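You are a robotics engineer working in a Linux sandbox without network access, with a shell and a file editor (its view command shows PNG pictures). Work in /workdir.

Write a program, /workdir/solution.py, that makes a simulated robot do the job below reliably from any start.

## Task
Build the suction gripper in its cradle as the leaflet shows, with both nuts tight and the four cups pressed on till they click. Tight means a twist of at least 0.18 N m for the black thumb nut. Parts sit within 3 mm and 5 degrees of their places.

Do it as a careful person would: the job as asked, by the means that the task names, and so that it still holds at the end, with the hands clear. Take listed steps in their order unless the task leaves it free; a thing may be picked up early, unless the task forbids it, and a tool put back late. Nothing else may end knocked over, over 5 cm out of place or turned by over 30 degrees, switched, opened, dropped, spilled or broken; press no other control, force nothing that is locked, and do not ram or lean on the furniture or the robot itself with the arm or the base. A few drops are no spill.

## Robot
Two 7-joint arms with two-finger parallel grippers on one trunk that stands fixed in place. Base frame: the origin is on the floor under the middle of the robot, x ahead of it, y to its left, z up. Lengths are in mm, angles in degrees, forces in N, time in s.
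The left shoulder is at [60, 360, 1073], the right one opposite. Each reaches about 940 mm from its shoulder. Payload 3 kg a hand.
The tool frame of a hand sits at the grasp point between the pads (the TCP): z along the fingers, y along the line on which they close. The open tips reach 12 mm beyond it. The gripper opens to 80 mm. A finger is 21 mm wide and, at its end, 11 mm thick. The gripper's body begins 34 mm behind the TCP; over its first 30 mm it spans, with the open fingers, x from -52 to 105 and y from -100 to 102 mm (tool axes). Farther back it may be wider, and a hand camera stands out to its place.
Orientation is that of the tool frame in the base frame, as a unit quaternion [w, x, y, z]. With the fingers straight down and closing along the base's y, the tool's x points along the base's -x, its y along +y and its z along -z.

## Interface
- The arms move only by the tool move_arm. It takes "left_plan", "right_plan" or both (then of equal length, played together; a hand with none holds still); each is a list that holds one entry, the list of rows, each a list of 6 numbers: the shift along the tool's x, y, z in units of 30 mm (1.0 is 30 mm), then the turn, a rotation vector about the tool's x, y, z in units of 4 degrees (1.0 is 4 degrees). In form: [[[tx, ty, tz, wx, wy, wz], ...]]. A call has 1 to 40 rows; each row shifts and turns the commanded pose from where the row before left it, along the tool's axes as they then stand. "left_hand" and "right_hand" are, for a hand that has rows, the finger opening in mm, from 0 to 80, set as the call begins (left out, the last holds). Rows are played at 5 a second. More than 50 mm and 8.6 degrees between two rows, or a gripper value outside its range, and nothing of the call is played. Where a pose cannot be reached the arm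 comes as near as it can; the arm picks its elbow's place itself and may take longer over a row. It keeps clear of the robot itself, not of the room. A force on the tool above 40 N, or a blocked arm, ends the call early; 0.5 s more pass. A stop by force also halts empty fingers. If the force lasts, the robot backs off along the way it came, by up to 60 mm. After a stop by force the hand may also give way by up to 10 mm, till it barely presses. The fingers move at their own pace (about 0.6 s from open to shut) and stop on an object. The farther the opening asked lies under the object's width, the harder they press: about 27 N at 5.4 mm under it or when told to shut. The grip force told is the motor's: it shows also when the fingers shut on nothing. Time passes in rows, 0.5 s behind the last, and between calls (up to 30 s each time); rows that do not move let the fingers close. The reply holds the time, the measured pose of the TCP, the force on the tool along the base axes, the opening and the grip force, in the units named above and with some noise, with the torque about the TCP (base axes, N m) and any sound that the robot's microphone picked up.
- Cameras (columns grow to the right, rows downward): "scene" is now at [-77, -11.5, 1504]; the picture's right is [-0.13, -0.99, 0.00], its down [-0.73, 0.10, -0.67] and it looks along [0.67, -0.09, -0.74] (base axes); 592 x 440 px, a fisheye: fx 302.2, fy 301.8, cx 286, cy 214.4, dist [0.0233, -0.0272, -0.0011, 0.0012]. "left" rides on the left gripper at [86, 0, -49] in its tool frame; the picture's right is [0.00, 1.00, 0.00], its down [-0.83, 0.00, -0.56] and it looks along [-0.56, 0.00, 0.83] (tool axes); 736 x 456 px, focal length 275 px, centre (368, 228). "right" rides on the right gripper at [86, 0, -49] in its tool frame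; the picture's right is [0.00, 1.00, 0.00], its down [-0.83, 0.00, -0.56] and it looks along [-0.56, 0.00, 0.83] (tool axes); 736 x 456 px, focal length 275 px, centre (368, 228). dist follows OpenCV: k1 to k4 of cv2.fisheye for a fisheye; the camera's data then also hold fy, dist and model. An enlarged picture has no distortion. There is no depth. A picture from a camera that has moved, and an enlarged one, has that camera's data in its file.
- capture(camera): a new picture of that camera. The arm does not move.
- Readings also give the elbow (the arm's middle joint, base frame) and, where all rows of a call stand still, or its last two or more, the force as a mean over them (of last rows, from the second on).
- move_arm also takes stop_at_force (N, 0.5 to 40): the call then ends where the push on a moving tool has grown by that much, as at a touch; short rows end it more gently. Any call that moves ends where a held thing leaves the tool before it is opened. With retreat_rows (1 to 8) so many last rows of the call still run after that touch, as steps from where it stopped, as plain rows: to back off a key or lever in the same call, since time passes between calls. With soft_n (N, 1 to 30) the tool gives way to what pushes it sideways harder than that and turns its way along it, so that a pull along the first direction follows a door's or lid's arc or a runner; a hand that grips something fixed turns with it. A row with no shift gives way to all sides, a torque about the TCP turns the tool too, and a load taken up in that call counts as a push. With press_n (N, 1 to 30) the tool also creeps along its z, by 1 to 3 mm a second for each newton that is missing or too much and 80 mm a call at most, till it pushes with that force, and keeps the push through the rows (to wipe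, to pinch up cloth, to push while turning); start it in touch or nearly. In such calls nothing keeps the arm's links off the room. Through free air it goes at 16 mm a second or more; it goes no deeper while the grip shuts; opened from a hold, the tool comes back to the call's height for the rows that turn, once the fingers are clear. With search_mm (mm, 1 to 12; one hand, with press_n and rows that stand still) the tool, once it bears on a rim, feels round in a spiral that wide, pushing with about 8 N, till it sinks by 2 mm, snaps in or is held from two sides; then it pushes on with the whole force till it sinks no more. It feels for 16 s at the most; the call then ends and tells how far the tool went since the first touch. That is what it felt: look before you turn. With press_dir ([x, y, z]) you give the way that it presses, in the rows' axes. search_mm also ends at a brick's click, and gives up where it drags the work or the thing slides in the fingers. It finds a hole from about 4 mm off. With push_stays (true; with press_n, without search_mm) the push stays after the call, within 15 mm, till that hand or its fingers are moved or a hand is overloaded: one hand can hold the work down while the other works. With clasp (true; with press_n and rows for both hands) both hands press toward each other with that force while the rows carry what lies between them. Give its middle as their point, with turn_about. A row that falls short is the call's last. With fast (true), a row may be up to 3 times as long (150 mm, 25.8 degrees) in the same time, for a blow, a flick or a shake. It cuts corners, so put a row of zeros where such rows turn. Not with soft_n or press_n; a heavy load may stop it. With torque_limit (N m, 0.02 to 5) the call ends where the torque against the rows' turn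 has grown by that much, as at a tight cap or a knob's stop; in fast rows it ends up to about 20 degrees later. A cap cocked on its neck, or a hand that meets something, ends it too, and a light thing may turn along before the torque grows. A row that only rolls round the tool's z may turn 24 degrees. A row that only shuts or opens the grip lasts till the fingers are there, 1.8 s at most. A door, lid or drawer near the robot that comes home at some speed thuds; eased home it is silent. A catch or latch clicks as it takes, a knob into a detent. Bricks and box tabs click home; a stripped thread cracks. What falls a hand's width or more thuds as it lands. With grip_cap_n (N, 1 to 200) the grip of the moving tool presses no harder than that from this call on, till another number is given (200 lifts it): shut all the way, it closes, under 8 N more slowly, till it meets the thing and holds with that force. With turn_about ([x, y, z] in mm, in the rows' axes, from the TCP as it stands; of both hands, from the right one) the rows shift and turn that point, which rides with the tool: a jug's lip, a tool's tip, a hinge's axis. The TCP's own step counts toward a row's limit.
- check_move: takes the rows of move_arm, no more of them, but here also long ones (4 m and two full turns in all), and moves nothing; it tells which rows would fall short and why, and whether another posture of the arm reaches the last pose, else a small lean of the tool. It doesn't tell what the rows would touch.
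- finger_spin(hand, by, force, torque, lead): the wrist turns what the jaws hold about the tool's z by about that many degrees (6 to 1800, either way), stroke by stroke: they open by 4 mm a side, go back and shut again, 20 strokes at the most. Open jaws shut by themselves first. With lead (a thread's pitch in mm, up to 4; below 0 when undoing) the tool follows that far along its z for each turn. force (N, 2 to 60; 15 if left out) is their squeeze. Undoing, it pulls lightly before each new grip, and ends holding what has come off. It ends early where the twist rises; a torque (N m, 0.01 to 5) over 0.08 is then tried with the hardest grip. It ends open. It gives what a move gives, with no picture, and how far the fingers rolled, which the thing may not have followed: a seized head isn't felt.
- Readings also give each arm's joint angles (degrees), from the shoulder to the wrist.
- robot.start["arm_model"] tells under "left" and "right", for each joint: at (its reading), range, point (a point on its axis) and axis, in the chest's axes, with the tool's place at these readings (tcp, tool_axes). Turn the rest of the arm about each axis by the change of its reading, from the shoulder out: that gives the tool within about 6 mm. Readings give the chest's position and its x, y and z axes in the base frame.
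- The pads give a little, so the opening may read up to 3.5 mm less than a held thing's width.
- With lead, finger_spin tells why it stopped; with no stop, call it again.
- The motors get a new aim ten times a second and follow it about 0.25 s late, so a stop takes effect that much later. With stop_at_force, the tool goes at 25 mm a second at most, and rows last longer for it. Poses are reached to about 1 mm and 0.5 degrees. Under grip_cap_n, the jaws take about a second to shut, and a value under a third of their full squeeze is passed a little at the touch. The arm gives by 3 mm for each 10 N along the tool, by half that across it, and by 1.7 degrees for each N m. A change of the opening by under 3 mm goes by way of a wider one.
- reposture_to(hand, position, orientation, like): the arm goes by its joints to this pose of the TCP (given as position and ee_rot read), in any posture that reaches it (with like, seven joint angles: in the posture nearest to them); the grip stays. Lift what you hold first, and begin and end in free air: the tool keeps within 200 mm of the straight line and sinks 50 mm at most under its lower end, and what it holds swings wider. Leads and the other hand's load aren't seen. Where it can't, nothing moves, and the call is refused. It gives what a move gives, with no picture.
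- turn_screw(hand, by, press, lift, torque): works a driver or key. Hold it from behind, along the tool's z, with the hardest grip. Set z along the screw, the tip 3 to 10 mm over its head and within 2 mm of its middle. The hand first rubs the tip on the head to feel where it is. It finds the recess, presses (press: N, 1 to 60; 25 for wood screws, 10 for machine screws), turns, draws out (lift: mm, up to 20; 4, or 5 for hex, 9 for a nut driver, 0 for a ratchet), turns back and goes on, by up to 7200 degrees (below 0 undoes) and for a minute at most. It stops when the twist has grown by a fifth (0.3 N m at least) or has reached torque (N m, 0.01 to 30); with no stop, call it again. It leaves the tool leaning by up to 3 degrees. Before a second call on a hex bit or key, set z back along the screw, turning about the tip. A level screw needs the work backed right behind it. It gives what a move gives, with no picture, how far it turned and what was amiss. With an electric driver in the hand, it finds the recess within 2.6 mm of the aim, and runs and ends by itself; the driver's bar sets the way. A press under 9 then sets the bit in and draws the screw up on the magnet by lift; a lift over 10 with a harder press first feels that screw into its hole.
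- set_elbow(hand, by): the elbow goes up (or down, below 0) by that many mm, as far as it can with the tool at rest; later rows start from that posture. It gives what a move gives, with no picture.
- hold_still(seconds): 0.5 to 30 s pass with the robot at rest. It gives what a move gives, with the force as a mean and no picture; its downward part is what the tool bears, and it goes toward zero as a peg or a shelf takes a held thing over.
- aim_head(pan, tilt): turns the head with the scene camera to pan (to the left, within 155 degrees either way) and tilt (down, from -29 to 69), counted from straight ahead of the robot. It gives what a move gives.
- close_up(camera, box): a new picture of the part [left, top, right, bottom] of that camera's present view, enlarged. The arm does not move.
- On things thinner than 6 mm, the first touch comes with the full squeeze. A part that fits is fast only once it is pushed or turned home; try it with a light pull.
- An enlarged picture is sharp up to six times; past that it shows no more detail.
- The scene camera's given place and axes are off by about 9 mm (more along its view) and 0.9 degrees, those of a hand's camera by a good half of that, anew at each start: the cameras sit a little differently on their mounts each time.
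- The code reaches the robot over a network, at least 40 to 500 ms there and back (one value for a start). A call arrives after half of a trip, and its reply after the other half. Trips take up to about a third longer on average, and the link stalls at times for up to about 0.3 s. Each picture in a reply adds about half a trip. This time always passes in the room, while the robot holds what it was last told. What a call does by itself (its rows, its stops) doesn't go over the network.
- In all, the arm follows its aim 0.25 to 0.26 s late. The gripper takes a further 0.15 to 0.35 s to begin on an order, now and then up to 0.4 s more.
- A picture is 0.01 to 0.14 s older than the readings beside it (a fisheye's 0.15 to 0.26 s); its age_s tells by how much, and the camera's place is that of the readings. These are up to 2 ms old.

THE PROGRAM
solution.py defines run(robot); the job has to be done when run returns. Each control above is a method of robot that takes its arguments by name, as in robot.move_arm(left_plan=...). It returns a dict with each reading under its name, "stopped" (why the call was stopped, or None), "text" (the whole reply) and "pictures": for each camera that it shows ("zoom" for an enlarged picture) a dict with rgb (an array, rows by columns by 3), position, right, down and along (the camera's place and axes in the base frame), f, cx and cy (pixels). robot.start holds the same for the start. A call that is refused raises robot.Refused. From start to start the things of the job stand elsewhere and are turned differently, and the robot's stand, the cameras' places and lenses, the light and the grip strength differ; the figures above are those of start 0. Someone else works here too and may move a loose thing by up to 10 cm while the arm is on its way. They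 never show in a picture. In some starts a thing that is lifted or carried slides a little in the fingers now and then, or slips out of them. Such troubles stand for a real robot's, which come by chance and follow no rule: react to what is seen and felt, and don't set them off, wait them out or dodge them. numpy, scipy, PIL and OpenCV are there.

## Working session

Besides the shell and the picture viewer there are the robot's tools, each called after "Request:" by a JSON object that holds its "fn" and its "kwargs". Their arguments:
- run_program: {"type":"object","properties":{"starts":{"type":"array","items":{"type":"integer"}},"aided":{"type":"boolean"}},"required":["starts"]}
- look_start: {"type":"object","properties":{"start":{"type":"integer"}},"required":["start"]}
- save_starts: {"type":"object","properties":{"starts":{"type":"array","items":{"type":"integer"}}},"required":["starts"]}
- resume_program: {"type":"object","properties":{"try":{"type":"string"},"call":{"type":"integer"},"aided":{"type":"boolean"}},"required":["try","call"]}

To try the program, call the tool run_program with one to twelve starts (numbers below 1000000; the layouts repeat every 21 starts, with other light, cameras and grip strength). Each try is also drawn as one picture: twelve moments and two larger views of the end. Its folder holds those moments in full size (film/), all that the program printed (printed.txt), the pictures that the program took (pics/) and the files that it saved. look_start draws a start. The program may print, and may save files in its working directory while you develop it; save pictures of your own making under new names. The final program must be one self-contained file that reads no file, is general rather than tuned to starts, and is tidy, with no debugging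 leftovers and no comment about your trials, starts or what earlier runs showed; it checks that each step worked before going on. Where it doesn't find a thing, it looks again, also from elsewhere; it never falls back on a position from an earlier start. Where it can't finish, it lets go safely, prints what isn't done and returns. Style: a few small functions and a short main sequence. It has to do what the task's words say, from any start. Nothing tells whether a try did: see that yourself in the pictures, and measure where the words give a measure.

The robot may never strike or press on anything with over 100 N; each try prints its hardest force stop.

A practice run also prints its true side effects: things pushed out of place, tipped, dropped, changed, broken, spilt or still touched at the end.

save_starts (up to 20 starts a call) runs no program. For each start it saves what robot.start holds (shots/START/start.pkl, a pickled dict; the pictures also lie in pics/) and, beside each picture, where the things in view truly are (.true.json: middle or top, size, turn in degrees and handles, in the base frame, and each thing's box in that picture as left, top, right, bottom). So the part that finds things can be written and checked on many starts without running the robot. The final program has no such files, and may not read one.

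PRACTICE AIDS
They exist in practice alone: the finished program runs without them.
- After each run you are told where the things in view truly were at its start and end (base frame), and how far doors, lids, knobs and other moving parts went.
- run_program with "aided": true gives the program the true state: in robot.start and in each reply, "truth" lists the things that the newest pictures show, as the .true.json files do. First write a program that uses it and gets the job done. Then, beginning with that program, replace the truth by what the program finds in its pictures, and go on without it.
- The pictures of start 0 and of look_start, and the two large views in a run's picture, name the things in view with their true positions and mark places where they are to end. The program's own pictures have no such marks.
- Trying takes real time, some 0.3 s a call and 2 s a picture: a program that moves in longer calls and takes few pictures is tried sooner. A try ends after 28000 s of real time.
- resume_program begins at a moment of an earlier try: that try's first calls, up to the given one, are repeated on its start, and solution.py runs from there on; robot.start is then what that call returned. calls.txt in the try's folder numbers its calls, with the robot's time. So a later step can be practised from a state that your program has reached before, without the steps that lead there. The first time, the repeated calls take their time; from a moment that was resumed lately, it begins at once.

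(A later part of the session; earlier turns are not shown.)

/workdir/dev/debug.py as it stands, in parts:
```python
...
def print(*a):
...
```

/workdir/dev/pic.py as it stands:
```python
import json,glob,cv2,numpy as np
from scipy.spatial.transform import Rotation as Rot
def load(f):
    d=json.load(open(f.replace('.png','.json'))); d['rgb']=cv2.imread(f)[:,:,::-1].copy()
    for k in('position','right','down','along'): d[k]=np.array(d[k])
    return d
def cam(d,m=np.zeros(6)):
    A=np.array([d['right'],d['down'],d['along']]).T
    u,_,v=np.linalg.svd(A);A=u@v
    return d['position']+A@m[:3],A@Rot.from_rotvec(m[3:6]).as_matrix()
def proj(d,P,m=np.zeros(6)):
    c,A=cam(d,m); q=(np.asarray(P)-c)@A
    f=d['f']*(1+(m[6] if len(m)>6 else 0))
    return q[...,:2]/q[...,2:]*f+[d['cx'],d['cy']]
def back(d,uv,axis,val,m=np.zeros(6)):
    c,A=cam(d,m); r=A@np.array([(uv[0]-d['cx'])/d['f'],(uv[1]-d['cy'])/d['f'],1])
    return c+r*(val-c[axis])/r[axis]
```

```bash
cd /workdir; sed -n 800,1182p solution.py
```

```text
        if stopped:
            self.bench.bumps.append(path[-1])
            raise Failed(f"the {self.name} arm was {stopped}")

    def feel(self, goal, step, force):
        """Move until the goal or a touch; returns whether something was touched."""
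        return bool(self.play(self.rows([goal], step), goal=goal, stop_at_force=force))

    def travel(self, goal, **options):
        """Go to the goal clear of everything: high and quickly when empty, gently and just above things with a load."""
        ends = [q.raised(TABLE - q.p[2]) for q in (self.pose, goal)]
        way = self.between(*ends, 8, self.detour(*ends) if self.load else ())
        front = self.load.held.apply(self.load.kind.points) if self.load else np.vstack(fingers(OPEN))
        points = np.hstack([way.spread(np.vstack([front, *fingers(self.reading("opening")), HULL])), self.wrist(way)])
        heights = 16 - self.bench.ground().clearance(points)[1]
        if not (self.load and self.bench.all_known()):
            heights[:] = max(heights.max() + 3, TABLE + 60 - points[..., 2].min())
        heights[[0, -1]] = np.maximum(heights[[0, -1]], np.array([self.pose.p[2], goal.p[2]]) - TABLE)
        rows = np.arange(len(heights))
        heights = (heights - 9 * np.maximum(np.abs(rows - rows[:, None]) - 1, 0)).max(1)
        stops, step = (rows, 10) if self.load else ((0, -1), 35)
        self.move(*map(way.raised(heights).pick, stops), goal, step=step, **options)

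    def park(self):
        if not self.parked:
            self.travel(Pose(np.array([400, 420 * self.side, TABLE + 300]), DOWN))
        self.parked, self.busy = True, False

    def wood_near(self, target, view):
        """The colour of the wood in this view or, if it shows too little, in the nearest one that did."""
        wood = wood_pixels(view)
        if wood.size > view.image.size / 4 or not self.woods:
            self.woods.insert(0, (target, np.median(wood, axis=0)))
        return min(self.woods, key=lambda seen: np.linalg.norm(seen[0] - target))[1]

    def picture(self, target, span):
        """An enlarged picture that shows at least span mm around the target."""
        x, y, depth = (self.pose @ self.camera).inverse().apply(target)
        half = np.clip(275 * span / depth / 2, 38, 228) * np.array([736 / 456, 1])
        middle = np.clip(np.array([x, y]) * 275 / depth + (368, 228), half, (736, 456) - half)
        box = [int(round(v)) for v in (*(middle - half), *(middle + half))]
        picture = self.ask(self.robot.close_up, camera=self.name, box=box)["pictures"]["zoom"]
        axes = camera_pose(picture).R
        view = View(picture, Pose(self.pose.p + axes @ self.camera.R.T @ self.camera.p, axes), self.mount)
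        view.wood = self.wood_near(target, view)
        for finger in () if self.load else fingers(self.reading("opening") - 3) + fingers(self.reading("opening") + 3):
            view.blank(self.pose.apply(finger * (1.15, 1, 1) + UP))
        return view

    def viewpoint(self, target, distance, around, lean):
        """A tool pose that aims the camera at the target, leaning out as far as the reach demands."""
        out = bearing(target - self.shoulder)
        for extra in range(0, 41, 4):
            R = turn("z", out) @ turn("y", -extra) @ turn("z", -around * self.side) @ turn("y", lean) @ DOWN
            eye, along = R @ self.camera.p, R @ self.camera.R[:, 2]
            p = target - eye - along * max(distance, (target[2] - eye[2] - TABLE - 135) / along[2])
            if self.slack(p, R) > 15:
                break
        return Pose(p, R)

    def look(self, target, span, distance, around=0, lean=0):
        self.travel(self.viewpoint(target, distance, around, lean), opening=OPEN)
        return self.picture(target, span)


# ---------------------------------------------------------------- planning

# A way to take a part: the tool's pose, the part's pose in the tool, and the fingers' opening on it and around it.
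Hold = namedtuple("Hold", "effort kind tool held width opening")
# What to do with a part: it goes to a seat or to a bare spot, or it is a bar that makes a stroke.
Plan = namedtuple("Plan", "effort hand part hold seat spot stroke", defaults=[None] * 3)
# A way to sweep a far part nearer: a row of poses of the bar that does it.
Stroke = namedtuple("Stroke", "effort part bars")
QUARTER_TURN = 250                  # the effort of taking a part once more to turn it by a quarter


def easiest(options):
    return min((option for option in options if option and option.effort < np.inf),
               key=lambda option: option.effort, default=None)


def first(options):
    return next(filter(None, options), None)


def hold_by(hand, part, ground, grip, lean, short=0, high=0, touch=0):
    """The easiest way to take the part by a grip, with the fingers leaning so against its axis; or None.

    They may also stop short of it, or high on it, and take it with their tips.
    """
    R = turn("y", lean) @ DOWN
    grasp = grip.pose @ Pose(np.array([short * np.sign(lean), 0, high + np.abs(R[2]) @ PAD - PAD[2]]), R)
    tools = part.pose @ part.kind.spins @ grasp
    floor = max(part.points[:, 2].min(), TABLE) + 2.9
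    rise = np.maximum(floor - tools.spread(np.vstack(fingers(grip.width + GAP)))[..., 2].min(1), 0)
    inside = -rise[:, None] * tools.R[:, 2] * (1, 0, 1)
    tools = tools.raised(rise)
    off_pads = (np.abs(inside) > 0.85 * PAD + 1e-6).any(1)
    extra = np.where(off_pads, np.inf, 3 * (short + high) + 15 * (grip is not part.kind.grips[0]))
    for gap in (GAP, TIGHT_GAP):
        effort = hand.effort(tools, grip.width + gap, ground, touch) + extra + 2 * (GAP - gap)
        best = effort.argmin()
        if effort[best] < np.inf:
            held = Pose(inside[best], np.eye(3)) @ grasp.inverse()
            return Hold(effort[best], part.kind, tools.pick(best), held, grip.width, grip.width + gap)
    return None


def straight_holds(hand, part, ground, touch=0):
    """The ways to take the part in which it can go onto its pin."""
    grip = part.kind.grips[0]
    leans = range(-part.kind.lean, part.kind.lean + 1, 10) if part.tilt < 15 else ()
    return list(filter(None, (hold_by(hand, part, ground, grip, lean, touch=touch) for lean in leans)))


def holds(hand, part, ground):
    """The plain ways to take the part at all; if there are none the delicate ones, or else those by its ends."""
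    grips, leans = part.kind.grips, (*range(-120, 121, 10), -45, 45)
    if 15 < part.tilt < 165:
        choices = (product(grips, leans), product(grips, range(-135, 136, 5)),
                   product([part.kind.ends], range(-40, 41, 10), [0], (0, 10, 14)))
    else:
        choices = ([*product(grips, leans), *product(grips, (-40, -30, 30, 40), [8])],
                   product(grips, range(-45, 46, 3), (0, 6), (0, 4, 8)))
    return first(list(filter(None, (hold_by(hand, part, ground, *way) for way in ways))) for ways in choices) or []


def onto_seat(hand, hold, seat, ground):
    """The effort of bringing a held part to its seat, and the part's pose there."""
    targets = seat @ hold.kind.spins
    effort = hand.effort(targets @ hold.held.inverse(), hold.width + GAP, ground, touch=6)
    return effort.min(), Pose(seat.p, targets.R[effort.argmin()])


def onto_spot(hand, hold, spot, ground, touch=0):
    """The effort of setting a held part down on a spot and of what is then left to do, and its pose there.

    It is left upright, or leaning so little that it rights itself, or else on its side
    and crosswise to the arm, from where it is easily stood up; upside down only as a last resort.
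    """
    heading, lean = grid(np.arange(0, 360, 15), np.arange(-45, 46, 5)).reshape(-1, 2).T
    topple = 20 * (hold.width == BAR.width and hold.held.R[2, 2] > 0)   # a bar must not stay standing on its stems
    R = turn("z", heading) @ turn("y", lean) @ turn("x", topple) @ DOWN @ hold.held.R
    off = np.abs((tilt(R[..., 2]) + 45) % 90 - 45)
    R, off = R[off < 23], off[off < 23]
    if not len(R):
        return np.inf, None
    targets = hold.kind.resting(R, *spot)
    room = ground.room[ground.bench.cells(targets.spread(hold.kind.points[::5]))].min(1)
    lengthwise = np.abs(R[..., 2] @ unit((spot - hand.shoulder) * (1, 1, 0)))
    effort = hand.effort(targets @ hold.held.inverse(), hold.width + GAP, ground, touch)
    height = targets.spread(hold.kind.middle[None])[:, 0, 2] - TABLE
    effort += np.where((room > 15) & (height < 55), 3 * off + height, np.inf)
    effort += hold.kind.upset(R) * (QUARTER_TURN + 50 * lengthwise + 60 * ramp(room, 55, 15))
    return effort.min(), targets.pick(effort.argmin())


def direct_plans(hands, part, seats, ground):
    """The ways to take the part straight to one of the seats; there are none from the top of the build."""
    if part.points[:, 2].min() > TABLE + 15:
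        return
    for hand in hands:
        for hold, seat in product(straight_holds(hand, part, ground), seats):
            where = hand.cradle @ pose(*seat)
            effort = hold.effort + onto_seat(hand, hold, where, ground)[0] + np.linalg.norm(where.p - part.middle) / 25
            if effort < np.inf:
                yield Plan(effort, hand, part, hold, seat=seat)


def bare_spots(hand, near, ground):
    """Spots of bare wood within the hand's reach, the near, roomy and comfortable ones first."""
    spots, room = Bench.SPOTS[::12, ::12].reshape(-1, 3), ground.room[::12, ::12].ravel()
    slack = hand.slack(spots, DOWN)
    order = np.argsort(np.linalg.norm(spots - near, axis=1) - 6 * np.minimum(room, 70) - 2 * np.minimum(slack, 70))
    return spots[order[((room > 34) & (slack > -40))[order]]]


def can_be_righted(hand, part, spot, ground):
    """Whether the hand can turn a fallen part a quarter toward upright."""
    return any(onto_spot(hand, hold, spot, ground)[0] < QUARTER_TURN * part.upset
               for hold in holds(hand, part, ground) if part.kind.fallen(DOWN @ hold.held.R) < 90 * part.upset - 20)


def relay_plan(hands, part, seats):
    """An easy way to stand the part where it can be taken to one of the seats when its turn comes, or None."""
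    def plan(hand, ways, spot):
        there = Part(part.kind, pose(*spot, bearing(part.pose.R[:, 0])))
        near = [other for other in hands if other.slack(there.middle, DOWN) > 10]
        if not any(direct_plans(near, there, seats, later)):
            return None
        best = easiest(Plan(hold.effort + onto_spot(hand, hold, spot, now)[0], hand, part, hold, spot=spot)
                       for hold in ways)
        there = best and Part(part.kind, part.kind.released(onto_spot(hand, best.hold, spot, now)[1]))
        if there and there.upset and not can_be_righted(hand, there, spot, now):
            return None if there.covers(part) else best._replace(effort=best.effort + QUARTER_TURN)
        return best

    now, later = hands[0].bench.ground(part), hands[0].bench.ground(part, ahead=part.kind)
    plans = []
    for hand in hands:
        if ways := holds(hand, part, now):
            found = filter(None, (plan(hand, ways, spot) for spot in bare_spots(hand, part.middle, now)[:250]))
            plans += islice(found, 12 if part.upset else 3)
    return easiest(plans)


def strokes(hand, part, ground):
    """The free ways in which a bar that reaches out aslant from the hand can sweep the part nearer."""
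    for side, slant, overlap in product((-1, 1), range(15, 80, 8), (25, 12)):
        R = turn("z", bearing(hand.shoulder - part.middle) + side * slant)
        push = -side * R[:, 1]
        behind = ((part.middle - part.points) @ push).max() + 18
        start = Pose(np.r_[part.middle[:2], TABLE + 4] + (75 - overlap) * R[:, 0] - behind * push, R)
        shifts = Pose(np.outer(np.arange(0, 130, 7), push), turn("z", np.zeros(19)))
        swept = np.vstack([start.apply(BAR.points * (1.05, 1.4, 1)), part.points + 4 * UP])
        free = np.cumprod(ground.clearance(shifts.spread(swept))[0] > 0).sum()
        gain = np.diff(hand.slack(part.middle + shifts.p[[1, max(free - 1, 1)]], DOWN))[0]
        if gain > 12:
            yield Stroke(-3 * min(gain, 70) - overlap, part, shifts.pick(slice(free)) @ start)


def rake_plans(hands, part):
    """The ways to fetch a part that no hand can reach, with a loose bar held by one stem."""
    bench = hands[0].bench
    if any(holds(hand, part, bench.ground(*bench.loose)) for hand in hands):
        return
    for hand, bar in product(hands, (bar for bar in bench.loose if bar.kind is BAR and bar.tilt < 15)):
        around, beyond = bench.ground(bar), bench.ground(bar, part)
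        ways = (hold_by(hand, bar, around, Grip(pose(60, 0, 30, yaw), 8), lean)
                for yaw, lean in product(range(0, 360, 15), (-42, -30, -18, 18, 30, 42)))
        for hold, stroke in product(filter(None, ways), strokes(hand, part, beyond)):
            effort = hand.effort(stroke.bars @ hold.held.inverse(), hold.width, around).max()
            yield Plan(effort + hold.effort + stroke.effort, hand, bar, hold, stroke=stroke)


def awkward(hands, part):
    """Whether no hand could take the part straight to a seat when its turn comes."""
    if not part.handy:
        part.handy = any(direct_plans(hands, part, part.kind.seats, hands[0].bench.ground(part, ahead=part.kind)))
    return not part.handy


def blockers(hands, part):
    """The neighbours without which there would be room to take the part."""
    bench = hands[0].bench
    return (other for other in bench.loose if 0 < np.linalg.norm(other.middle - part.middle) < 140
            and any(holds(hand, part, bench.ground(part, other)) for hand in hands))


def best_plan(hands, kind, seats):
    """What to do next so that a part of this kind gets to one of the seats, or None.

    Awkward parts are moved first, while what is built is still low and a bar is at hand.
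    """
    bench = hands[0].bench
    due = [part for part in bench.loose if part.kind is kind]
    hard = [part for part in bench.loose if awkward(hands, part)]
    return (first(relay_plan(hands, part, part.kind.seats) for part in hard)
            or first(easiest(rake_plans(hands, part)) for part in hard)
            or easiest(plan for part in due for plan in direct_plans(hands, part, seats, bench.ground(part)))
            or easiest(relay_plan(hands, part, seats) for part in due)
            or first(relay_plan(hands, other, other.kind.seats) for part in due for other in blockers(hands, part)))


# ---------------------------------------------------------------- looking

def get_bearings(hand):
    """Find the cradle and calibrate the hand's camera on it."""
    for x, y, offset in ((720, 60, 0), (760, -60, 25), (650, 200, -25)):
        rough = find_cradle(hand.look(np.array([x, y * hand.side, TABLE]), 600, 380))
        if rough:
            views = [hand.look(rough.p + 35 * UP, 230, distance, around + offset, lean)
                     for distance, around, lean in ((250, -60, 0), (280, 20, -15), (250, 110, 10), (260, 180, 25))]
            hand.mount, hand.cradle = calibrate(views, rough)
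        if hand.cradle:
            hand.bench.cradle = hand.cradle
            return
    raise Failed("the cradle was not found")


def scan(hand, target, around=0):
    """Look at a stretch of the bench and note the bare wood and the loose parts there."""
    bench = hand.bench
    target = np.r_[target[:2], TABLE]
    view = hand.look(target, 290, 280, around)
    bench.note_wood(view)
    bench.hide(view)
    found = [part for kind in filter(bench.missing, KINDS)
             for part in find_parts(kind, view, target, 110, (kind.rests[:1], kind.rests[1:]),
                                    least=0 if kind in VIVID else Part.DOUBTFUL, enough=0.6)]
    bench.loose = distinct(bench.loose + [part for part in found if bench.within(part.middle)])


def survey(hand, around=0):
    """Scan the hand's half of the bench."""
    for row, x in enumerate((-120, 20, 160)):
        for y in (90, 280, 470)[::(-1) ** row]:
            scan(hand, hand.cradle.apply((x, y * hand.side, 0)), around)


def close_view(hand, kind, middle, around):
    return hand.look(middle, 2 * kind.radius + 40, 200, around)


def in_depth(part, view):
    """The poses, nearer and farther, in which the part would look much the same in that view."""
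    ray = part.middle - view.camera.p
    return [Pose(part.pose.p + ray * rise / ray[2], part.pose.R) for rise in (0, *np.arange(-10.5, 11, 1.4))]


def settled(kind, where):
    """A measured pose, made to rest on the bench or on a plate where it nearly does."""
    if kind is SLEEVE and where.R[2, 2] < 0:
        where = where @ kind.over
    R = turn("z", bearing(where.R[:, 0])) if tilt(where.R[:, 2]) < 4 else where.R
    low = where.apply(kind.points)[:, 2].min()
    floor = TABLE if low < TABLE + 4 else TABLE + PLATE[2] if low < TABLE + 12 else low
    return kind.resting(R, *where.apply(kind.middle)[:2], floor)


def measure(hand, kind, views, foot, half, tilts, play):
    """The best fit of a part that rests around a point, and its pose; one that dips into the bench counts less."""
    fits = [best_fit(kind, in_depth(seen, view), views, play)
            for view in views for seen in find_parts(kind, view, foot, half, tilts, play)]
    fits += [fit(kind, twin, views, play) for _, where in fits for twin in (where, where @ kind.over)]
    fits = [(score - 0.2 * ramp(hand.bench.sunk(where.apply(kind.points)), 2.5, 5), where) for score, where in fits]
    return max(fits, key=lambda found: found[0], default=(0, None))


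def locate(hand, part):
    """Measure a loose part from two or three sides; returns whether it is there, and else strikes it from the list."""
    bench, kind = hand.bench, part.kind
    bench.forget(part)
    views = [close_view(hand, kind, part.middle, around) for around in (0, 150)]
    foot = np.r_[part.middle[:2], max(part.pose.apply(kind.hulls[0])[:, 2].min(), TABLE)]
    rests = [[rest] for rest in kind.rests]
    score, where = measure(hand, kind, views, foot, 10, rests, RESTING)
    if score < 0.65:
        views.append(close_view(hand, kind, part.middle, 75))
        free = measure(hand, kind, views, foot, 10, rests, RESTING)
        propped = measure(hand, kind, views, foot, 10, (range(15, 90, 15), range(90, 180, 15)), PROPPED)
        score, where = propped if propped[0] > free[0] + 0.05 else free
    if score > 0.45:
        bench.loose = distinct(bench.loose + [Part(kind, settled(kind, where), Part.MEASURED)])
    return score > 0.45


def search_build(hand, kind):
    """Look for a part of that kind that has come to rest on top of the build."""
    views = [hand.look(hand.cradle.p + 40 * UP, 270, 260, around) for around in (20, 130)]
    for view, part in product(views, hand.bench.mounted):
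        if part.kind is kind:
            view.blank(part.points)
    rests = [[rest] for rest in kind.rests]
    score, where = max((measure(hand, kind, views, hand.cradle.p + level * UP, 100, rests, PROPPED)
                        for level in (32, 52)), key=lambda found: found[0])
    if score > 0.55:
        hand.bench.loose.append(Part(kind, where))


def check_unmoved(hand, part):
    """From above the part, make sure that it still stands where it was measured."""
    view = hand.picture(part.middle, 2 * part.kind.radius + 20)
    score, where = fit(part.kind, part.pose, [view], np.eye(6))
    if score < 0.35 or np.linalg.norm(where.apply(part.kind.middle) - part.middle) > 3:
        hand.bench.forget(part)
        raise Failed(f"the {part.kind.name} has been moved")


def measure_load(hand):
    """See how the part lies between the pads, where it may have slid or swung; it must not hang by its edge."""
    kind, tool, held = hand.load.kind, hand.pose, hand.load.held
    view = hand.picture((tool @ held).apply(kind.middle), 2 * kind.radius + 25)
    near = [(tool @ Pose(np.zeros(3), turn("y", swung)) @ held).raised(-drop)
            for drop in (0, *np.arange(-3, 8, 1.4)) for swung in (0, -4, 4, -8, 8, -13, 13)]
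    far = [(tool @ pose(aside, 0, 0) @ held).raised(-drop)
           for drop in (12, *np.arange(8, 17, 1.2)) for aside in (0, -3, 3, -6, 6)]
    score, where = best_fit(kind, near, [view], block_diag(tool.R * (0.7, 0.5, 1.5), tool.R * (1, 2, 0.5)))
    slid, hanging = best_fit(kind, far, [view], block_diag(tool.R * (4, 0.5, 4), tool.R * (1, 4, 0.5)))
    hand.load = hand.load._replace(held=tool.inverse() @ (hanging if slid > score else where))
    if score < max(slid, 0.48):
        raise Failed(f"the {kind.name} has slid too far in the fingers")
```

Request:
{"fn": "run_program", "kwargs": {"starts": [156,157,158,159,160,161,162,163,164]}}

```text
start 156: the program ran to its end; ended at 1556 s after 407 calls; force stops 0; side effects: none; picture: runs/035_start156/film.png
truly, at the start (base frame, mm): cup bar middle [616.0, 369.0, 760.0], turned -130.0 degrees; white sleeve middle [814.0, 200.0, 749.0], turned -32.0 degrees; white sleeve middle [711.0, 445.0, 749.0], turned 119.0 degrees; cup bar middle [582.0, -140.0, 760.0], turned 177.0 degrees; white sleeve middle [661.0, 187.0, 749.0], turned 179.0 degrees; white sleeve middle [567.0, 102.0, 749.0], turned 171.0 degrees; black thumb nut middle [871.0, 338.0, 748.0], turned -152.0 degrees; orange suction cup middle [679.0, -328.0, 756.0], turned -111.0 degrees; orange suction cup middle [786.0, -243.0, 764.0], turned 85.0 degrees; black thumb nut middle [604.0, -306.0, 748.0], turned -30.0 degrees; orange suction cup middle [899.0, -277.0, 756.0], turned 95.0 degrees; orange suction cup middle [717.0, -445.0, 756.0], turned -44.0 degrees; gripper beam middle [714.0, 12.0, 775.0], turned -90.0 degrees
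truly, at the end (base frame, mm): cup bar middle [714.0, 90.0, 804.0], turned -90.0 degrees; white sleeve middle [774.0, 90.0, 805.0], turned -2.0 degrees; white sleeve middle [773.0, -67.0, 805.0], turned 103.0 degrees; cup bar middle [714.0, -66.0, 804.0], turned 89.0 degrees; white sleeve middle [654.0, 91.0, 805.0], turned 165.0 degrees; white sleeve middle [654.0, -65.0, 805.0], turned 140.0 degrees; black thumb nut middle [714.0, 90.0, 804.0], turned 125.0 degrees; orange suction cup middle [654.0, -65.0, 830.0], turned -81.0 degrees; orange suction cup middle [774.0, -67.0, 830.0], turned 84.0 degrees; black thumb nut middle [714.0, -66.0, 804.0], turned -40.0 degrees; orange suction cup middle [774.0, 90.0, 830.0], turned 125.0 degrees; orange suction cup middle [654.0, 90.0, 830.0], turned -14.0 degrees
Trying again: the thumb nut has been moved.
The suction gripper is built.

start 157: the program ran to its end; ended at 1575 s after 438 calls; force stops 0; side effects: none; picture: runs/035_start157/film.png
truly, at the start (base frame, mm): cup bar middle [608.0, 235.0, 760.0], turned 25.0 degrees; white sleeve middle [925.0, 287.0, 749.0], turned 115.0 degrees; white sleeve middle [679.0, 339.0, 749.0], turned -105.0 degrees; cup bar middle [639.0, -224.0, 760.0], turned 174.0 degrees; white sleeve middle [595.0, 131.0, 749.0], turned -146.0 degrees; white sleeve middle [728.0, 204.0, 749.0], turned 159.0 degrees; black thumb nut middle [761.0, 394.0, 748.0], turned 23.0 degrees; orange suction cup middle [564.0, -116.0, 756.0], turned 99.0 degrees; orange suction cup middle [919.0, -226.0, 756.0], turned 1.0 degrees; black thumb nut middle [557.0, -38.0, 748.0], turned 64.0 degrees; orange suction cup middle [832.0, -426.0, 756.0], turned -179.0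 degrees; orange suction cup middle [556.0, -295.0, 756.0], turned -160.0 degrees; gripper beam middle [714.0, 12.0, 775.0], turned -90.0 degrees
truly, at the end (base frame, mm): cup bar middle [714.0, 90.0, 804.0], turned 89.0 degrees; white sleeve middle [773.0, -67.0, 805.0], turned -141.0 degrees; white sleeve middle [654.0, 91.0, 805.0], turned -136.0 degrees; cup bar middle [712.0, -66.0, 804.0], turned 89.0 degrees; white sleeve middle [653.0, -65.0, 805.0], turned -161.0 degrees; white sleeve middle [774.0, 89.0, 805.0], turned -156.0 degrees; black thumb nut middle [714.0, 90.0, 804.0], turned -16.0 degrees; orange suction cup middle [652.0, -65.0, 830.0], turned 100.0 degrees; orange suction cup middle [654.0, 90.0, 830.0], turned 64.0 degrees; black thumb nut middle [713.0, -66.0, 804.0], turned -7.0 degrees; orange suction cup middle [774.0, 89.0, 830.0], turned -179.0 degrees; orange suction cup middle [772.0, -68.0, 830.0], turned -160.0 degrees
Trying again: the thumb nut did not go onto its pin.
The suction gripper is built.

start 158: the program ran to its end; ended at 1569 s after 411 calls; force stops 0; side effects: none; picture: runs/035_start158/film.png
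truly, at the start (base frame, mm): cup bar middle [666.0, 160.0, 760.0], turned 59.0 degrees; white sleeve middle [667.0, 297.0, 749.0], turned 121.0 degrees; white sleeve middle [894.0, 298.0, 749.0], turned 155.0 degrees; cup bar middle [625.0, -219.0, 760.0], turned 107.0 degrees; white sleeve middle [590.0, 43.0, 749.0], turned -60.0 degrees; white sleeve middle [672.0, 244.0, 749.0], turned -14.0 degrees; black thumb nut middle [553.0, 14.0, 748.0], turned 78.0 degrees; orange suction cup middle [754.0, -236.0, 756.0], turned 7.0 degrees; orange suction cup middle [900.0, -371.0, 756.0], turned -49.0 degrees; black thumb nut middle [848.0, -247.0, 748.0], turned 48.0 degrees; orange suction cup middle [648.0, -387.0, 756.0], turned -126.0 degrees; orange suction cup middle [714.0, -446.0, 756.0], turned 147.0 degrees; gripper beam middle [714.0, -59.0, 775.0], turned -90.0 degrees
truly, at the end (base frame, mm): cup bar middle [714.0, 19.0, 804.0], turned 88.0 degrees; white sleeve middle [653.0, -136.0, 805.0], turned 75.0 degrees; white sleeve middle [773.0, -140.0, 805.0], turned 65.0 degrees; cup bar middle [713.0, -137.0, 804.0], turned 88.0 degrees; white sleeve middle [774.0, 16.0, 805.0], turned -95.0 degrees; white sleeve middle [654.0, 20.0, 805.0], turned -29.0 degrees; black thumb nut middle [714.0, 19.0, 804.0], turned 84.0 degrees; orange suction cup middle [773.0, -139.0, 830.0], turned -9.0 degrees; orange suction cup middle [774.0, 17.0, 830.0], turned 26.0 degrees; black thumb nut middle [713.0, -137.0, 804.0], turned 37.0 degrees; orange suction cup middle [653.0, -135.0, 830.0], turned -112.0 degrees; orange suction cup middle [654.0, 20.0, 830.0], turned -168.0 degrees
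The suction gripper is built.

start 159: the program ran to its end; ended at 1617 s after 432 calls; force stops 0; side effects: none; picture: runs/035_start159/film.png
truly, at the start (base frame, mm): cup bar middle [655.0, 440.0, 760.0], turned 31.0 degrees; white sleeve middle [549.0, 228.0, 749.0], turned -67.0 degrees; white sleeve middle [612.0, 176.0, 749.0], turned 164.0 degrees; cup bar middle [741.0, -113.0, 760.0], turned -72.0 degrees; white sleeve middle [781.0, 371.0, 757.0], turned -75.0 degrees; white sleeve middle [718.0, 242.0, 749.0], turned 18.0 degrees; black thumb nut middle [622.0, 271.0, 748.0], turned 117.0 degrees; orange suction cup middle [931.0, -205.0, 756.0], turned 126.0 degrees; orange suction cup middle [586.0, -57.0, 756.0], turned 172.0 degrees; black thumb nut middle [607.0, -207.0, 748.0], turned -84.0 degrees; orange suction cup middle [883.0, -122.0, 756.0], turned 49.0 degrees; orange suction cup middle [599.0, -301.0, 756.0], turned 75.0 degrees; gripper beam middle [714.0, 83.0, 775.0], turned -90.0 degrees
truly, at the end (base frame, mm): cup bar middle [714.0, 161.0, 804.0], turned 90.0 degrees; white sleeve middle [655.0, 160.0, 805.0], turned -68.0 degrees; white sleeve middle [773.0, 5.0, 805.0], turned 158.0 degrees; cup bar middle [713.0, 5.0, 804.0], turned 90.0 degrees; white sleeve middle [653.0, 6.0, 805.0], turned -126.0 degrees; white sleeve middle [774.0, 161.0, 805.0], turned 53.0 degrees; black thumb nut middle [714.0, 161.0, 804.0], turned 95.0 degrees; orange suction cup middle [773.0, 4.0, 830.0], turned 20.0 degrees; orange suction cup middle [653.0, 5.0, 830.0], turned 173.0 degrees; black thumb nut middle [713.0, 5.0, 804.0], turned -97.0 degrees; orange suction cup middle [774.0, 161.0, 830.0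], turned 139.0 degrees; orange suction cup middle [654.0, 160.0, 830.0], turned 121.0 degrees
The suction gripper is built.

start 160: the program ran to its end; ended at 1632 s after 435 calls; force stops 0; side effects: none; picture: runs/035_start160/film.png
truly, at the start (base frame, mm): cup bar middle [641.0, 86.0, 760.0], turned -78.0 degrees; white sleeve middle [715.0, 336.0, 749.0], turned -65.0 degrees; white sleeve middle [598.0, 240.0, 749.0], turned -162.0 degrees; cup bar middle [723.0, -248.0, 760.0], turned -65.0 degrees; white sleeve middle [556.0, -15.0, 749.0], turned -48.0 degrees; white sleeve middle [913.0, 118.0, 749.0], turned -141.0 degrees; black thumb nut middle [675.0, 220.0, 748.0], turned 20.0 degrees; orange suction cup middle [608.0, -343.0, 756.0], turned -64.0 degrees; orange suction cup middle [863.0, -250.0, 756.0], turned 42.0 degrees; black thumb nut middle [579.0, -103.0, 748.0], turned 155.0 degrees; orange suction cup middle [668.0, -481.0, 756.0], turned 71.0 degrees; orange suction cup middle [842.0, -468.0, 756.0], turned -165.0 degrees; gripper beam middle [714.0, -59.0, 775.0], turned -90.0 degrees
truly, at the end (base frame, mm): cup bar middle [714.0, 20.0, 804.0], turned -90.0 degrees; white sleeve middle [773.0, 20.0, 805.0], turned -95.0 degrees; white sleeve middle [654.0, -135.0, 805.0], turned 168.0 degrees; cup bar middle [714.0, -136.0, 804.0], turned 89.0 degrees; white sleeve middle [654.0, 20.0, 805.0], turned -35.0 degrees; white sleeve middle [775.0, -136.0, 805.0], turned -63.0 degrees; black thumb nut middle [714.0, 20.0, 804.0], turned -20.0 degrees; orange suction cup middle [654.0, -135.0, 830.0], turned -48.0 degrees; orange suction cup middle [774.0, 21.0, 830.0], turned 57.0 degrees; black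 thumb nut middle [714.0, -136.0, 804.0], turned 72.0 degrees; orange suction cup middle [774.0, -136.0, 830.0], turned 101.0 degrees; orange suction cup middle [654.0, 20.0, 830.0], turned -119.0 degrees
The suction gripper is built.

start 161: the program ran to its end; ended at 1561 s after 386 calls; force stops 0; side effects: none; picture: runs/035_start161/film.png
truly, at the start (base frame, mm): cup bar middle [561.0, 193.0, 760.0], turned -168.0 degrees; white sleeve middle [715.0, 200.0, 749.0], turned -1.0 degrees; white sleeve middle [770.0, 122.0, 757.0], turned -103.0 degrees; cup bar middle [599.0, -116.0, 760.0], turned 34.0 degrees; white sleeve middle [795.0, 288.0, 757.0], turned 80.0 degrees; white sleeve middle [686.0, 169.0, 749.0], turned -34.0 degrees; black thumb nut middle [587.0, 344.0, 748.0], turned -63.0 degrees; orange suction cup middle [694.0, -248.0, 756.0], turned -4.0 degrees; orange suction cup middle [871.0, -314.0, 756.0], turned -152.0 degrees; black thumb nut middle [596.0, -220.0, 748.0], turned 56.0 degrees; orange suction cup middle [629.0, -390.0, 756.0], turned 4.0 degrees; orange suction cup middle [837.0, -131.0, 756.0], turned 47.0 degrees; gripper beam middle [714.0, 12.0, 775.0], turned -90.0 degrees
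truly, at the end (base frame, mm): cup bar middle [715.0, 91.0, 804.0], turned -91.0 degrees; white sleeve middle [775.0, 90.0, 805.0], turned 28.0 degrees; white sleeve middle [653.0, -65.0, 805.0], turned 108.0 degrees; cup bar middle [713.0, -65.0, 804.0], turned 89.0 degrees; white sleeve middle [773.0, -67.0, 805.0], turned 51.0 degrees; white sleeve middle [655.0, 91.0, 805.0], turned -19.0 degrees; black thumb nut middle [714.0, 90.0, 804.0], turned -121.0 degrees; orange suction cup middle [653.0, -65.0, 830.0], turned 11.0 degrees; orange suction cup middle [655.0, 91.0, 830.0], turned -92.0 degrees; black thumb nut middle [713.0, -66.0, 804.0], turned 46.0 degrees; orange suction cup middle [773.0, -66.0, 830.0], turned 19.0 degrees; orange suction cup middle [775.0, 90.0, 830.0], turned 3.0 degrees
The suction gripper is built.

start 162: the program ran to its end; ended at 1495 s after 392 calls; force stops 0; side effects: none; picture: runs/035_start162/film.png
truly, at the start (base frame, mm): cup bar middle [661.0, 200.0, 760.0], turned -72.0 degrees; white sleeve middle [885.0, 260.0, 749.0], turned -130.0 degrees; white sleeve middle [628.0, 278.0, 749.0], turned 22.0 degrees; cup bar middle [638.0, -160.0, 760.0], turned -126.0 degrees; white sleeve middle [588.0, 263.0, 749.0], turned 122.0 degrees; white sleeve middle [564.0, 221.0, 749.0], turned -149.0 degrees; black thumb nut middle [814.0, 149.0, 748.0], turned -105.0 degrees; orange suction cup middle [624.0, -336.0, 756.0], turned -179.0 degrees; orange suction cup middle [724.0, -380.0, 756.0], turned 71.0 degrees; black thumb nut middle [775.0, -417.0, 748.0], turned 128.0 degrees; orange suction cup middle [586.0, -249.0, 756.0], turned -10.0 degrees; orange suction cup middle [904.0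, -223.0, 756.0], turned 114.0 degrees; gripper beam middle [714.0, 12.0, 775.0], turned -90.0 degrees
truly, at the end (base frame, mm): cup bar middle [714.0, 90.0, 804.0], turned -90.0 degrees; white sleeve middle [774.0, -66.0, 805.0], turned -173.0 degrees; white sleeve middle [774.0, 89.0, 805.0], turned -23.0 degrees; cup bar middle [713.0, -66.0, 804.0], turned -90.0 degrees; white sleeve middle [653.0, -66.0, 805.0], turned 107.0 degrees; white sleeve middle [654.0, 90.0, 805.0], turned -163.0 degrees; black thumb nut middle [714.0, 90.0, 804.0], turned -68.0 degrees; orange suction cup middle [654.0, 90.0, 830.0], turned -148.0 degrees; orange suction cup middle [774.0, 90.0, 830.0], turned 72.0 degrees; black thumb nut middle [714.0, -66.0, 804.0], turned 147.0 degrees; orange suction cup middle [653.0, -66.0, 830.0], turned 5.0 degrees; orange suction cup middle [773.0, -66.0, 830.0], turned 130.0 degrees
The suction gripper is built.

start 163: the program ran to its end; ended at 1667 s after 441 calls; force stops 0; side effects: none; picture: runs/035_start163/film.png
truly, at the start (base frame, mm): cup bar middle [705.0, 480.0, 760.0], turned -40.0 degrees; white sleeve middle [688.0, 379.0, 749.0], turned -41.0 degrees; white sleeve middle [900.0, 270.0, 749.0], turned 113.0 degrees; cup bar middle [616.0, 13.0, 760.0], turned 12.0 degrees; white sleeve middle [852.0, 389.0, 757.0], turned 113.0 degrees; white sleeve middle [662.0, 303.0, 749.0], turned 35.0 degrees; black thumb nut middle [718.0, 289.0, 748.0], turned -133.0 degrees; orange suction cup middle [674.0, -127.0, 756.0], turned 0.0 degrees; orange suction cup middle [707.0, -65.0, 756.0], turned 157.0 degrees; black thumb nut middle [574.0, -75.0, 748.0], turned 93.0 degrees; orange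 suction cup middle [700.0, -282.0, 756.0], turned -83.0 degrees; orange suction cup middle [796.0, -282.0, 756.0], turned -119.0 degrees; gripper beam middle [749.0, 118.0, 775.0], turned -90.0 degrees
truly, at the end (base frame, mm): cup bar middle [750.0, 197.0, 804.0], turned -89.0 degrees; white sleeve middle [809.0, 198.0, 805.0], turned -57.0 degrees; white sleeve middle [809.0, 41.0, 805.0], turned 52.0 degrees; cup bar middle [749.0, 40.0, 804.0], turned 90.0 degrees; white sleeve middle [690.0, 40.0, 805.0], turned 157.0 degrees; white sleeve middle [690.0, 196.0, 805.0], turned 19.0 degrees; black thumb nut middle [750.0, 197.0, 804.0], turned -158.0 degrees; orange suction cup middle [689.0, 40.0, 830.0], turned 15.0 degrees; orange suction cup middle [809.0, 41.0, 830.0], turned -70.0 degrees; black thumb nut middle [749.0, 41.0, 804.0], turned 82.0 degrees; orange suction cup middle [690.0, 196.0, 830.0], turned -68.0 degrees; orange suction cup middle [810.0, 198.0, 830.0], turned -59.0 degrees
Trying again: the cup has been moved.
The suction gripper is built.

start 164: the program ran to its end; ended at 1740 s after 484 calls; force stops 0; side effects: none; picture: runs/035_start164/film.png
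truly, at the start (base frame, mm): cup bar middle [648.0, 467.0, 760.0], turned 5.0 degrees; white sleeve middle [946.0, 422.0, 749.0], turned 157.0 degrees; white sleeve middle [820.0, 344.0, 757.0], turned 117.0 degrees; cup bar middle [600.0, -97.0, 760.0], turned -160.0 degrees; white sleeve middle [824.0, 197.0, 749.0], turned -27.0 degrees; white sleeve middle [587.0, 48.0, 749.0], turned -126.0 degrees; black thumb nut middle [563.0, 318.0, 748.0], turned 127.0 degrees; orange suction cup middle [565.0, -195.0, 756.0], turned -9.0 degrees; orange suction cup middle [849.0, -81.0, 756.0], turned 38.0 degrees; black thumb nut middle [695.0, -82.0, 748.0], turned 163.0 degrees; orange suction cup middle [760.0, -116.0, 756.0], turned 8.0 degrees; orange suction cup middle [647.0, -250.0, 756.0], turned 40.0 degrees
truly, at the end (base frame, mm): cup bar middle [715.0, 161.0, 804.0], turned 89.0 degrees; white sleeve middle [654.0, 162.0, 805.0], turned -129.0 degrees; white sleeve middle [775.0, 160.0, 805.0], turned 132.0 degrees; cup bar middle [713.0, 5.0, 804.0], turned -90.0 degrees; white sleeve middle [773.0, 5.0, 805.0], turned 106.0 degrees; white sleeve middle [653.0, 5.0, 805.0], turned 159.0 degrees; black thumb nut middle [714.0, 160.0, 804.0], turned 75.0 degrees; orange suction cup middle [655.0, 162.0, 830.0], turned 20.0 degrees; orange suction cup middle [775.0, 160.0, 830.0], turned 113.0 degrees; black thumb nut middle [713.0, 4.0, 804.0], turned 140.0 degrees; orange suction cup middle [653.0, 5.0, 830.0], turned 22.0 degrees; orange suction cup middle [773.0, 4.0, 830.0], turned 41.0 degrees
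Trying again: the thumb nut did not go onto its pin.
Trying again: the thumb nut has been moved.
Trying again: the hand met something beside the sleeve.
The suction gripper is built.
```

```bash
cd /workdir; python3 - <<'E'
import json,glob
for n in (11,2,8,13):
    for f in sorted(glob.glob(f'shots/{n}/pics/*scene*.true.json')):
        t=json.load(open(f))
        items=t if isinstance(t,list) else t.get('things',t)
        for it in items:
            if any(w in json.dumps(it) for w in ('beam','cradle')): print(n,json.dumps(it)[:500])
E
ls runs/035_start158/pics | grep png | tail -30 | tr '\n' ' '; cat runs/035_start158/printed.txt
```

```text
11 {"name": "gripper beam", "centre": [714.0, -59.0, 775.0], "size": [192.0, 60.0, 55.0], "yaw": -90.0, "tilt": 0, "foot_top_z": [748.0, 803.0], "box": [186, 176, 239, 199]}
2 {"name": "gripper beam", "centre": [714.0, -59.0, 775.0], "size": [192.0, 60.0, 55.0], "yaw": -90.0, "tilt": 0, "foot_top_z": [748.0, 803.0], "box": [302, 220, 356, 237]}
8 {"name": "gripper beam", "centre": [714.0, -59.0, 775.0], "size": [192.0, 60.0, 55.0], "yaw": -90.0, "tilt": 0, "foot_top_z": [748.0, 803.0], "box": [234, 152, 289, 171]}
13 {"name": "gripper beam", "centre": [714.0, -59.0, 775.0], "size": [192.0, 60.0, 55.0], "yaw": -90.0, "tilt": 0, "foot_top_z": [748.0, 803.0], "box": [235, 170, 290, 189]}
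349_zoom.png 351_zoom.png 353_zoom.png 361_zoom.png 368_zoom.png 370_zoom.png 372_zoom.png 374_zoom.png 376_zoom.png 381_zoom.png 391_zoom.png 393_zoom.png 395_zoom.png 397_zoom.png 399_zoom.png 405_zoom.png 414_zoom.png 417_zoom.png 419_zoom.png 421_zoom.png 423_zoom.png 430_zoom.png 438_zoom.png 441_zoom.png 443_zoom.png 445_zoom.png 447_zoom.png 453_zoom.png 461_zoom.png 463_zoom.png The suction gripper is built.
```

View /workdir/runs/035_start158/film.png

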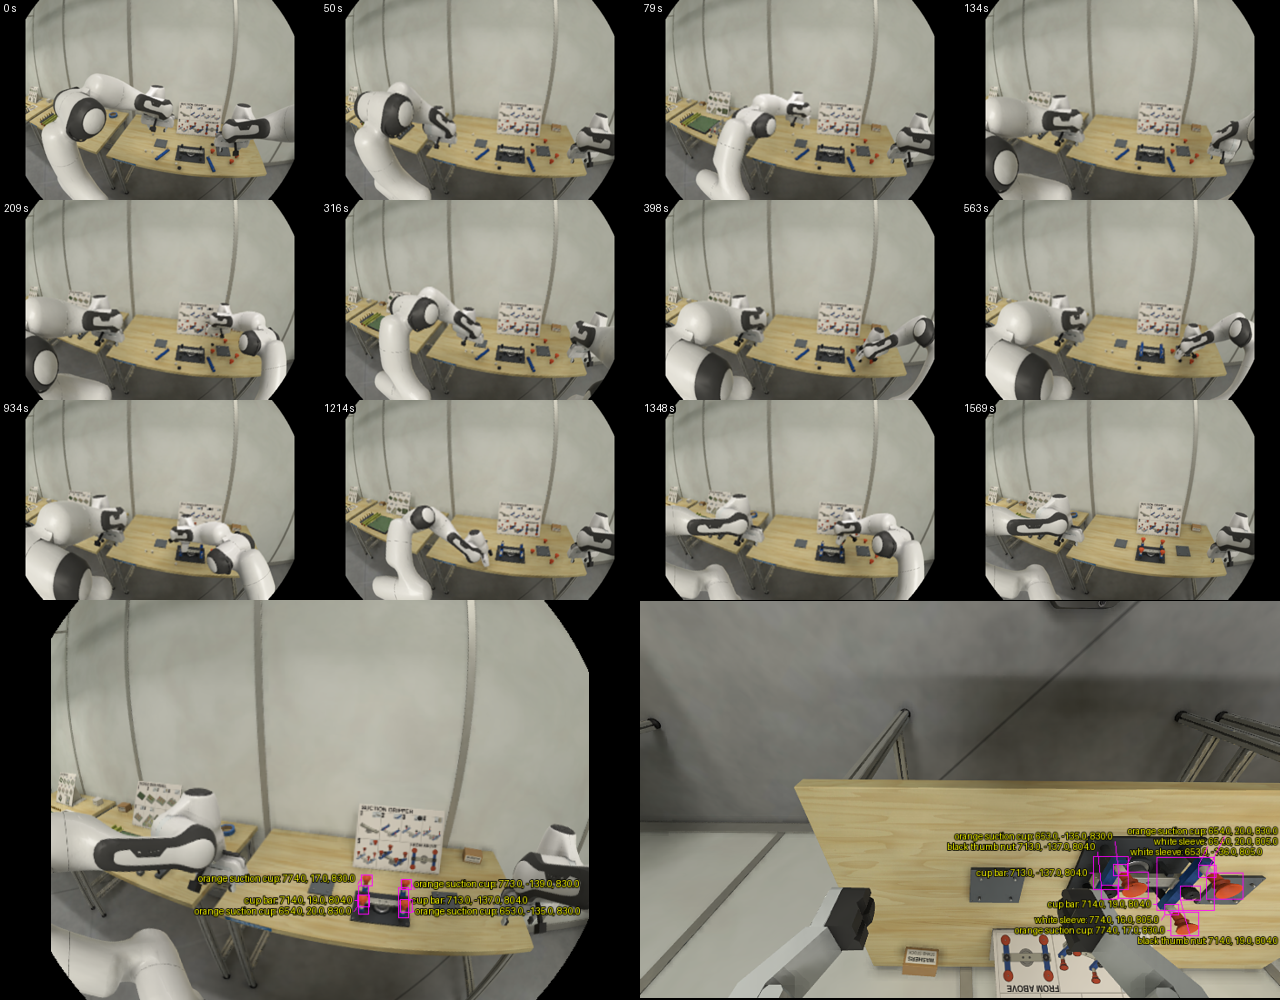

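```bash
cd /workdir; ls runs | cut -d_ -f1 | uniq -c | tail -16; ls runs/031_start120; cat dev/offline.py | head -70; cat dev/debug.py | head -90; cut -c1-170 runs/031_start120/printed.txt | sed -n 1,90p
```

```text
      2 020
      8 021
     12 022
     12 023
     12 024
     10 025
     12 026
      6 027
     12 028
      2 029
      6 030
     12 031
     12 032
      7 033
     12 034
      9 035
calls.txt
film
film.png
log.txt
pics
printed.txt
solution.py
times.txt
views.jsonl
import sys,glob,json,time; sys.path.insert(0,'/workdir/dev')
import pic
exec(''.join(open(f).read() for f in sorted(glob.glob('/workdir/dev/src/*.py'))))
np.set_printoptions(precision=2,suppress=True,linewidth=170)
def draw(view,items,at=None,span=None,size=240):
    im=np.nan_to_num(view.image).astype(np.uint8)[:,:,::-1].copy()
    sc=1; o=np.zeros(2)
    if at is not None:
        h=span/2*view.f/np.linalg.norm(at-view.camera.p); c=view.pixels(at); sc=size/2/h; o=c-h
        im=cv2.warpAffine(im,np.array([[sc,0,-o[0]*sc],[0,sc,-o[1]*sc]]),(size,size))
    for kind,where,txt in items:
        P,_,_=kind.outline(where,view); uv=(view.pixels(P)-o)*sc
        for u in uv: cv2.circle(im,(int(u[0]*8),int(u[1]*8)),5,(0,255,0),-1,shift=3)
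        cv2.putText(im,txt,(2,12) if at is not None else tuple(uv.mean(0).astype(int)),0,.4,(255,0,255),1)
    return im
def sheet(ims,cols,f='/tmp/a.png'):
    ims=list(ims); ims+= [np.zeros_like(ims[0])]*(-len(ims)%cols)
    cv2.imwrite(f,np.vstack([np.hstack(ims[i:i+cols]) for i in range(0,len(ims),cols)]))
import pickle
KN={'bar':BAR,'nut':NUT,'sleeve':SLEEVE,'cup':CUP}
KIND={k.name:k for k in KINDS}
def P2(x): return x and Pose(*map(np.array,x))
class Run:
    def __init__(s,name):
        s.d='/workdir/runs/'+name
        s.meta={m['n']:m for m in map(json.loads,open(s.d+'/views.jsonl'))}
        s.files=sorted(glob.glob(s.d+'/pics/*zoom.png'),key=lambda f:int(f.split('/')[-1].split('_')[0]))
    def view(s,n,mount=None,plain=False):
        m=s.meta[n]; v=View(pic.load(s.files[n-1]),P2(m['given']),np.array(m['mount']) if mount is None else mount)
        v.tcp=Pose(np.array(m['tcp']),np.array(m['R'])); v.m=m; v.cradle=P2(m['cradle']); v.wood=m['wood'] and np.array(m['wood']); v.target=np.array(m['target'])
        if int(s.d.split('/')[-1][:3])<26:
            w=wood_pixels(v)
            if w.size>v.image.size/4 or n in (1,15): v.wood=np.median(w,0); v.own=True
            elif not plain:
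                for k in sorted([k for k in s.meta if k<n and s.meta[k]['hand']==m['hand']],key=lambda k:(np.linalg.norm(np.subtract(s.meta[k]['target'],m['target'])),-k)):
                    u=s.view(k,plain=True)
                    if hasattr(u,'own'): v.wood=u.wood; break
        if m['held']: v.kind=KIND[m['held'][0]]; v.held=P2(m['held'][1:])
        else:
            for f in fingers(m['opening']-3)+fingers(m['opening']+3): v.blank(v.tcp.apply(f*(1.15,1,1)+UP))
        return v


np.set_printoptions(precision=2, suppress=True, linewidth=250)
import time as _t
_t0, _c0 = _t.time(), _t.process_time()
_state = dict(wait=0, clock=0, pics=0, calls=0, truth={})
_run, _print = run, print


def print(*a):
    def f(x):
        if isinstance(x, (float, np.floating)): return "%.2f" % x
        if isinstance(x, tuple): return "(" + ",".join(map(f, x)) + ")"
        if isinstance(x, list): return "[" + " ".join(map(f, x)) + "]"
        return str(x)
    _lines.append("%4.0f c%d p%d [w%.0f r%.0f u%.0f] " % (_state["clock"], _state["calls"], _state["pics"], _t.time() - _t0, _state["wait"], _t.process_time() - _c0) + " ".join(map(f, a)))
    open("log.txt", "a").write(_lines[-1] + "\n")


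_lines = []
LIMIT = 2700
log = print


def truth(p):
    t = _state.get("seen") or []
    x = min(t, key=lambda x: np.linalg.norm(np.array(x["centre"]) - p), default=None)
    return x and "T:%s %d,%d,%d t%d" % (x["name"][-3:], *x["centre"], x["tilt"])


class Spy:
    def __init__(self, robot):
        self._r, self.start, self.Refused = robot, robot.start, robot.Refused
        self._views = []

    def __getattr__(self, name):
        def call(**k):
            t = _t.time()
            r = getattr(self._r, name)(**k)
            _state["wait"] += _t.time() - t
            open("times.txt", "a").write("%d %s %.1f %.1f\n" % (_state["calls"] + 1, name, r.get("clock", _state["clock"]) - _state["clock"], _t.time() - t))
            _state["calls"] += 1
            if _state["clock"] > LIMIT or sum("RESURVEY" in l for l in _lines) > 2: raise SystemError("debug cap")
            if r.get("truth"): _state["truth"] = r["truth"]
            if name == "close_up": _state["seen"] = r.get("truth")
            _state["clock"] = r.get("clock", _state["clock"])
            if name == "close_up": _state["pics"] += 1
            for l in r["text"].split("\n"):
                if l.startswith("heard") or "short" in l or "reach" in l: print("   !", l[:200])
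            if r["stopped"] and "as much as was asked" not in r["stopped"] and name == "move_arm": print("   !", r["stopped"][:200])
            return r
        return call


_picture = Hand.picture
_meta = []


def _pic(self, target, span):
    import json
    v = _picture(self, target, span)
    held = self.load and [self.load.kind.name, self.load.held.p.tolist(), self.load.held.R.tolist()]
    open("views.jsonl", "a").write(json.dumps(dict(n=_state["pics"], hand=self.name, tcp=self.pose.p.tolist(), R=self.pose.R.tolist(), given=[v.given.p.tolist(), v.given.R.tolist()],
         mount=self.mount.tolist(), target=np.asarray(target).tolist(), opening=self.reading("opening"), held=held, truth=_state.get("seen"),
         wood=v.wood.tolist(), cradle=self.cradle and [self.cradle.p.tolist(), self.cradle.R.tolist()])) + "\n")
    return v


Hand.picture = _pic


def run(robot):
    import traceback
    try:
        _run(Spy(robot))
    except Exception:
        print(traceback.format_exc())
        _print(traceback.format_exc()[-200:])
    _print("\n".join(l[:140] for l in _lines if any(k in l for k in ("finished", "built")))[-300:])
1485 c390 p127 [w1726 r1387 u137] The suction gripper is built.
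```

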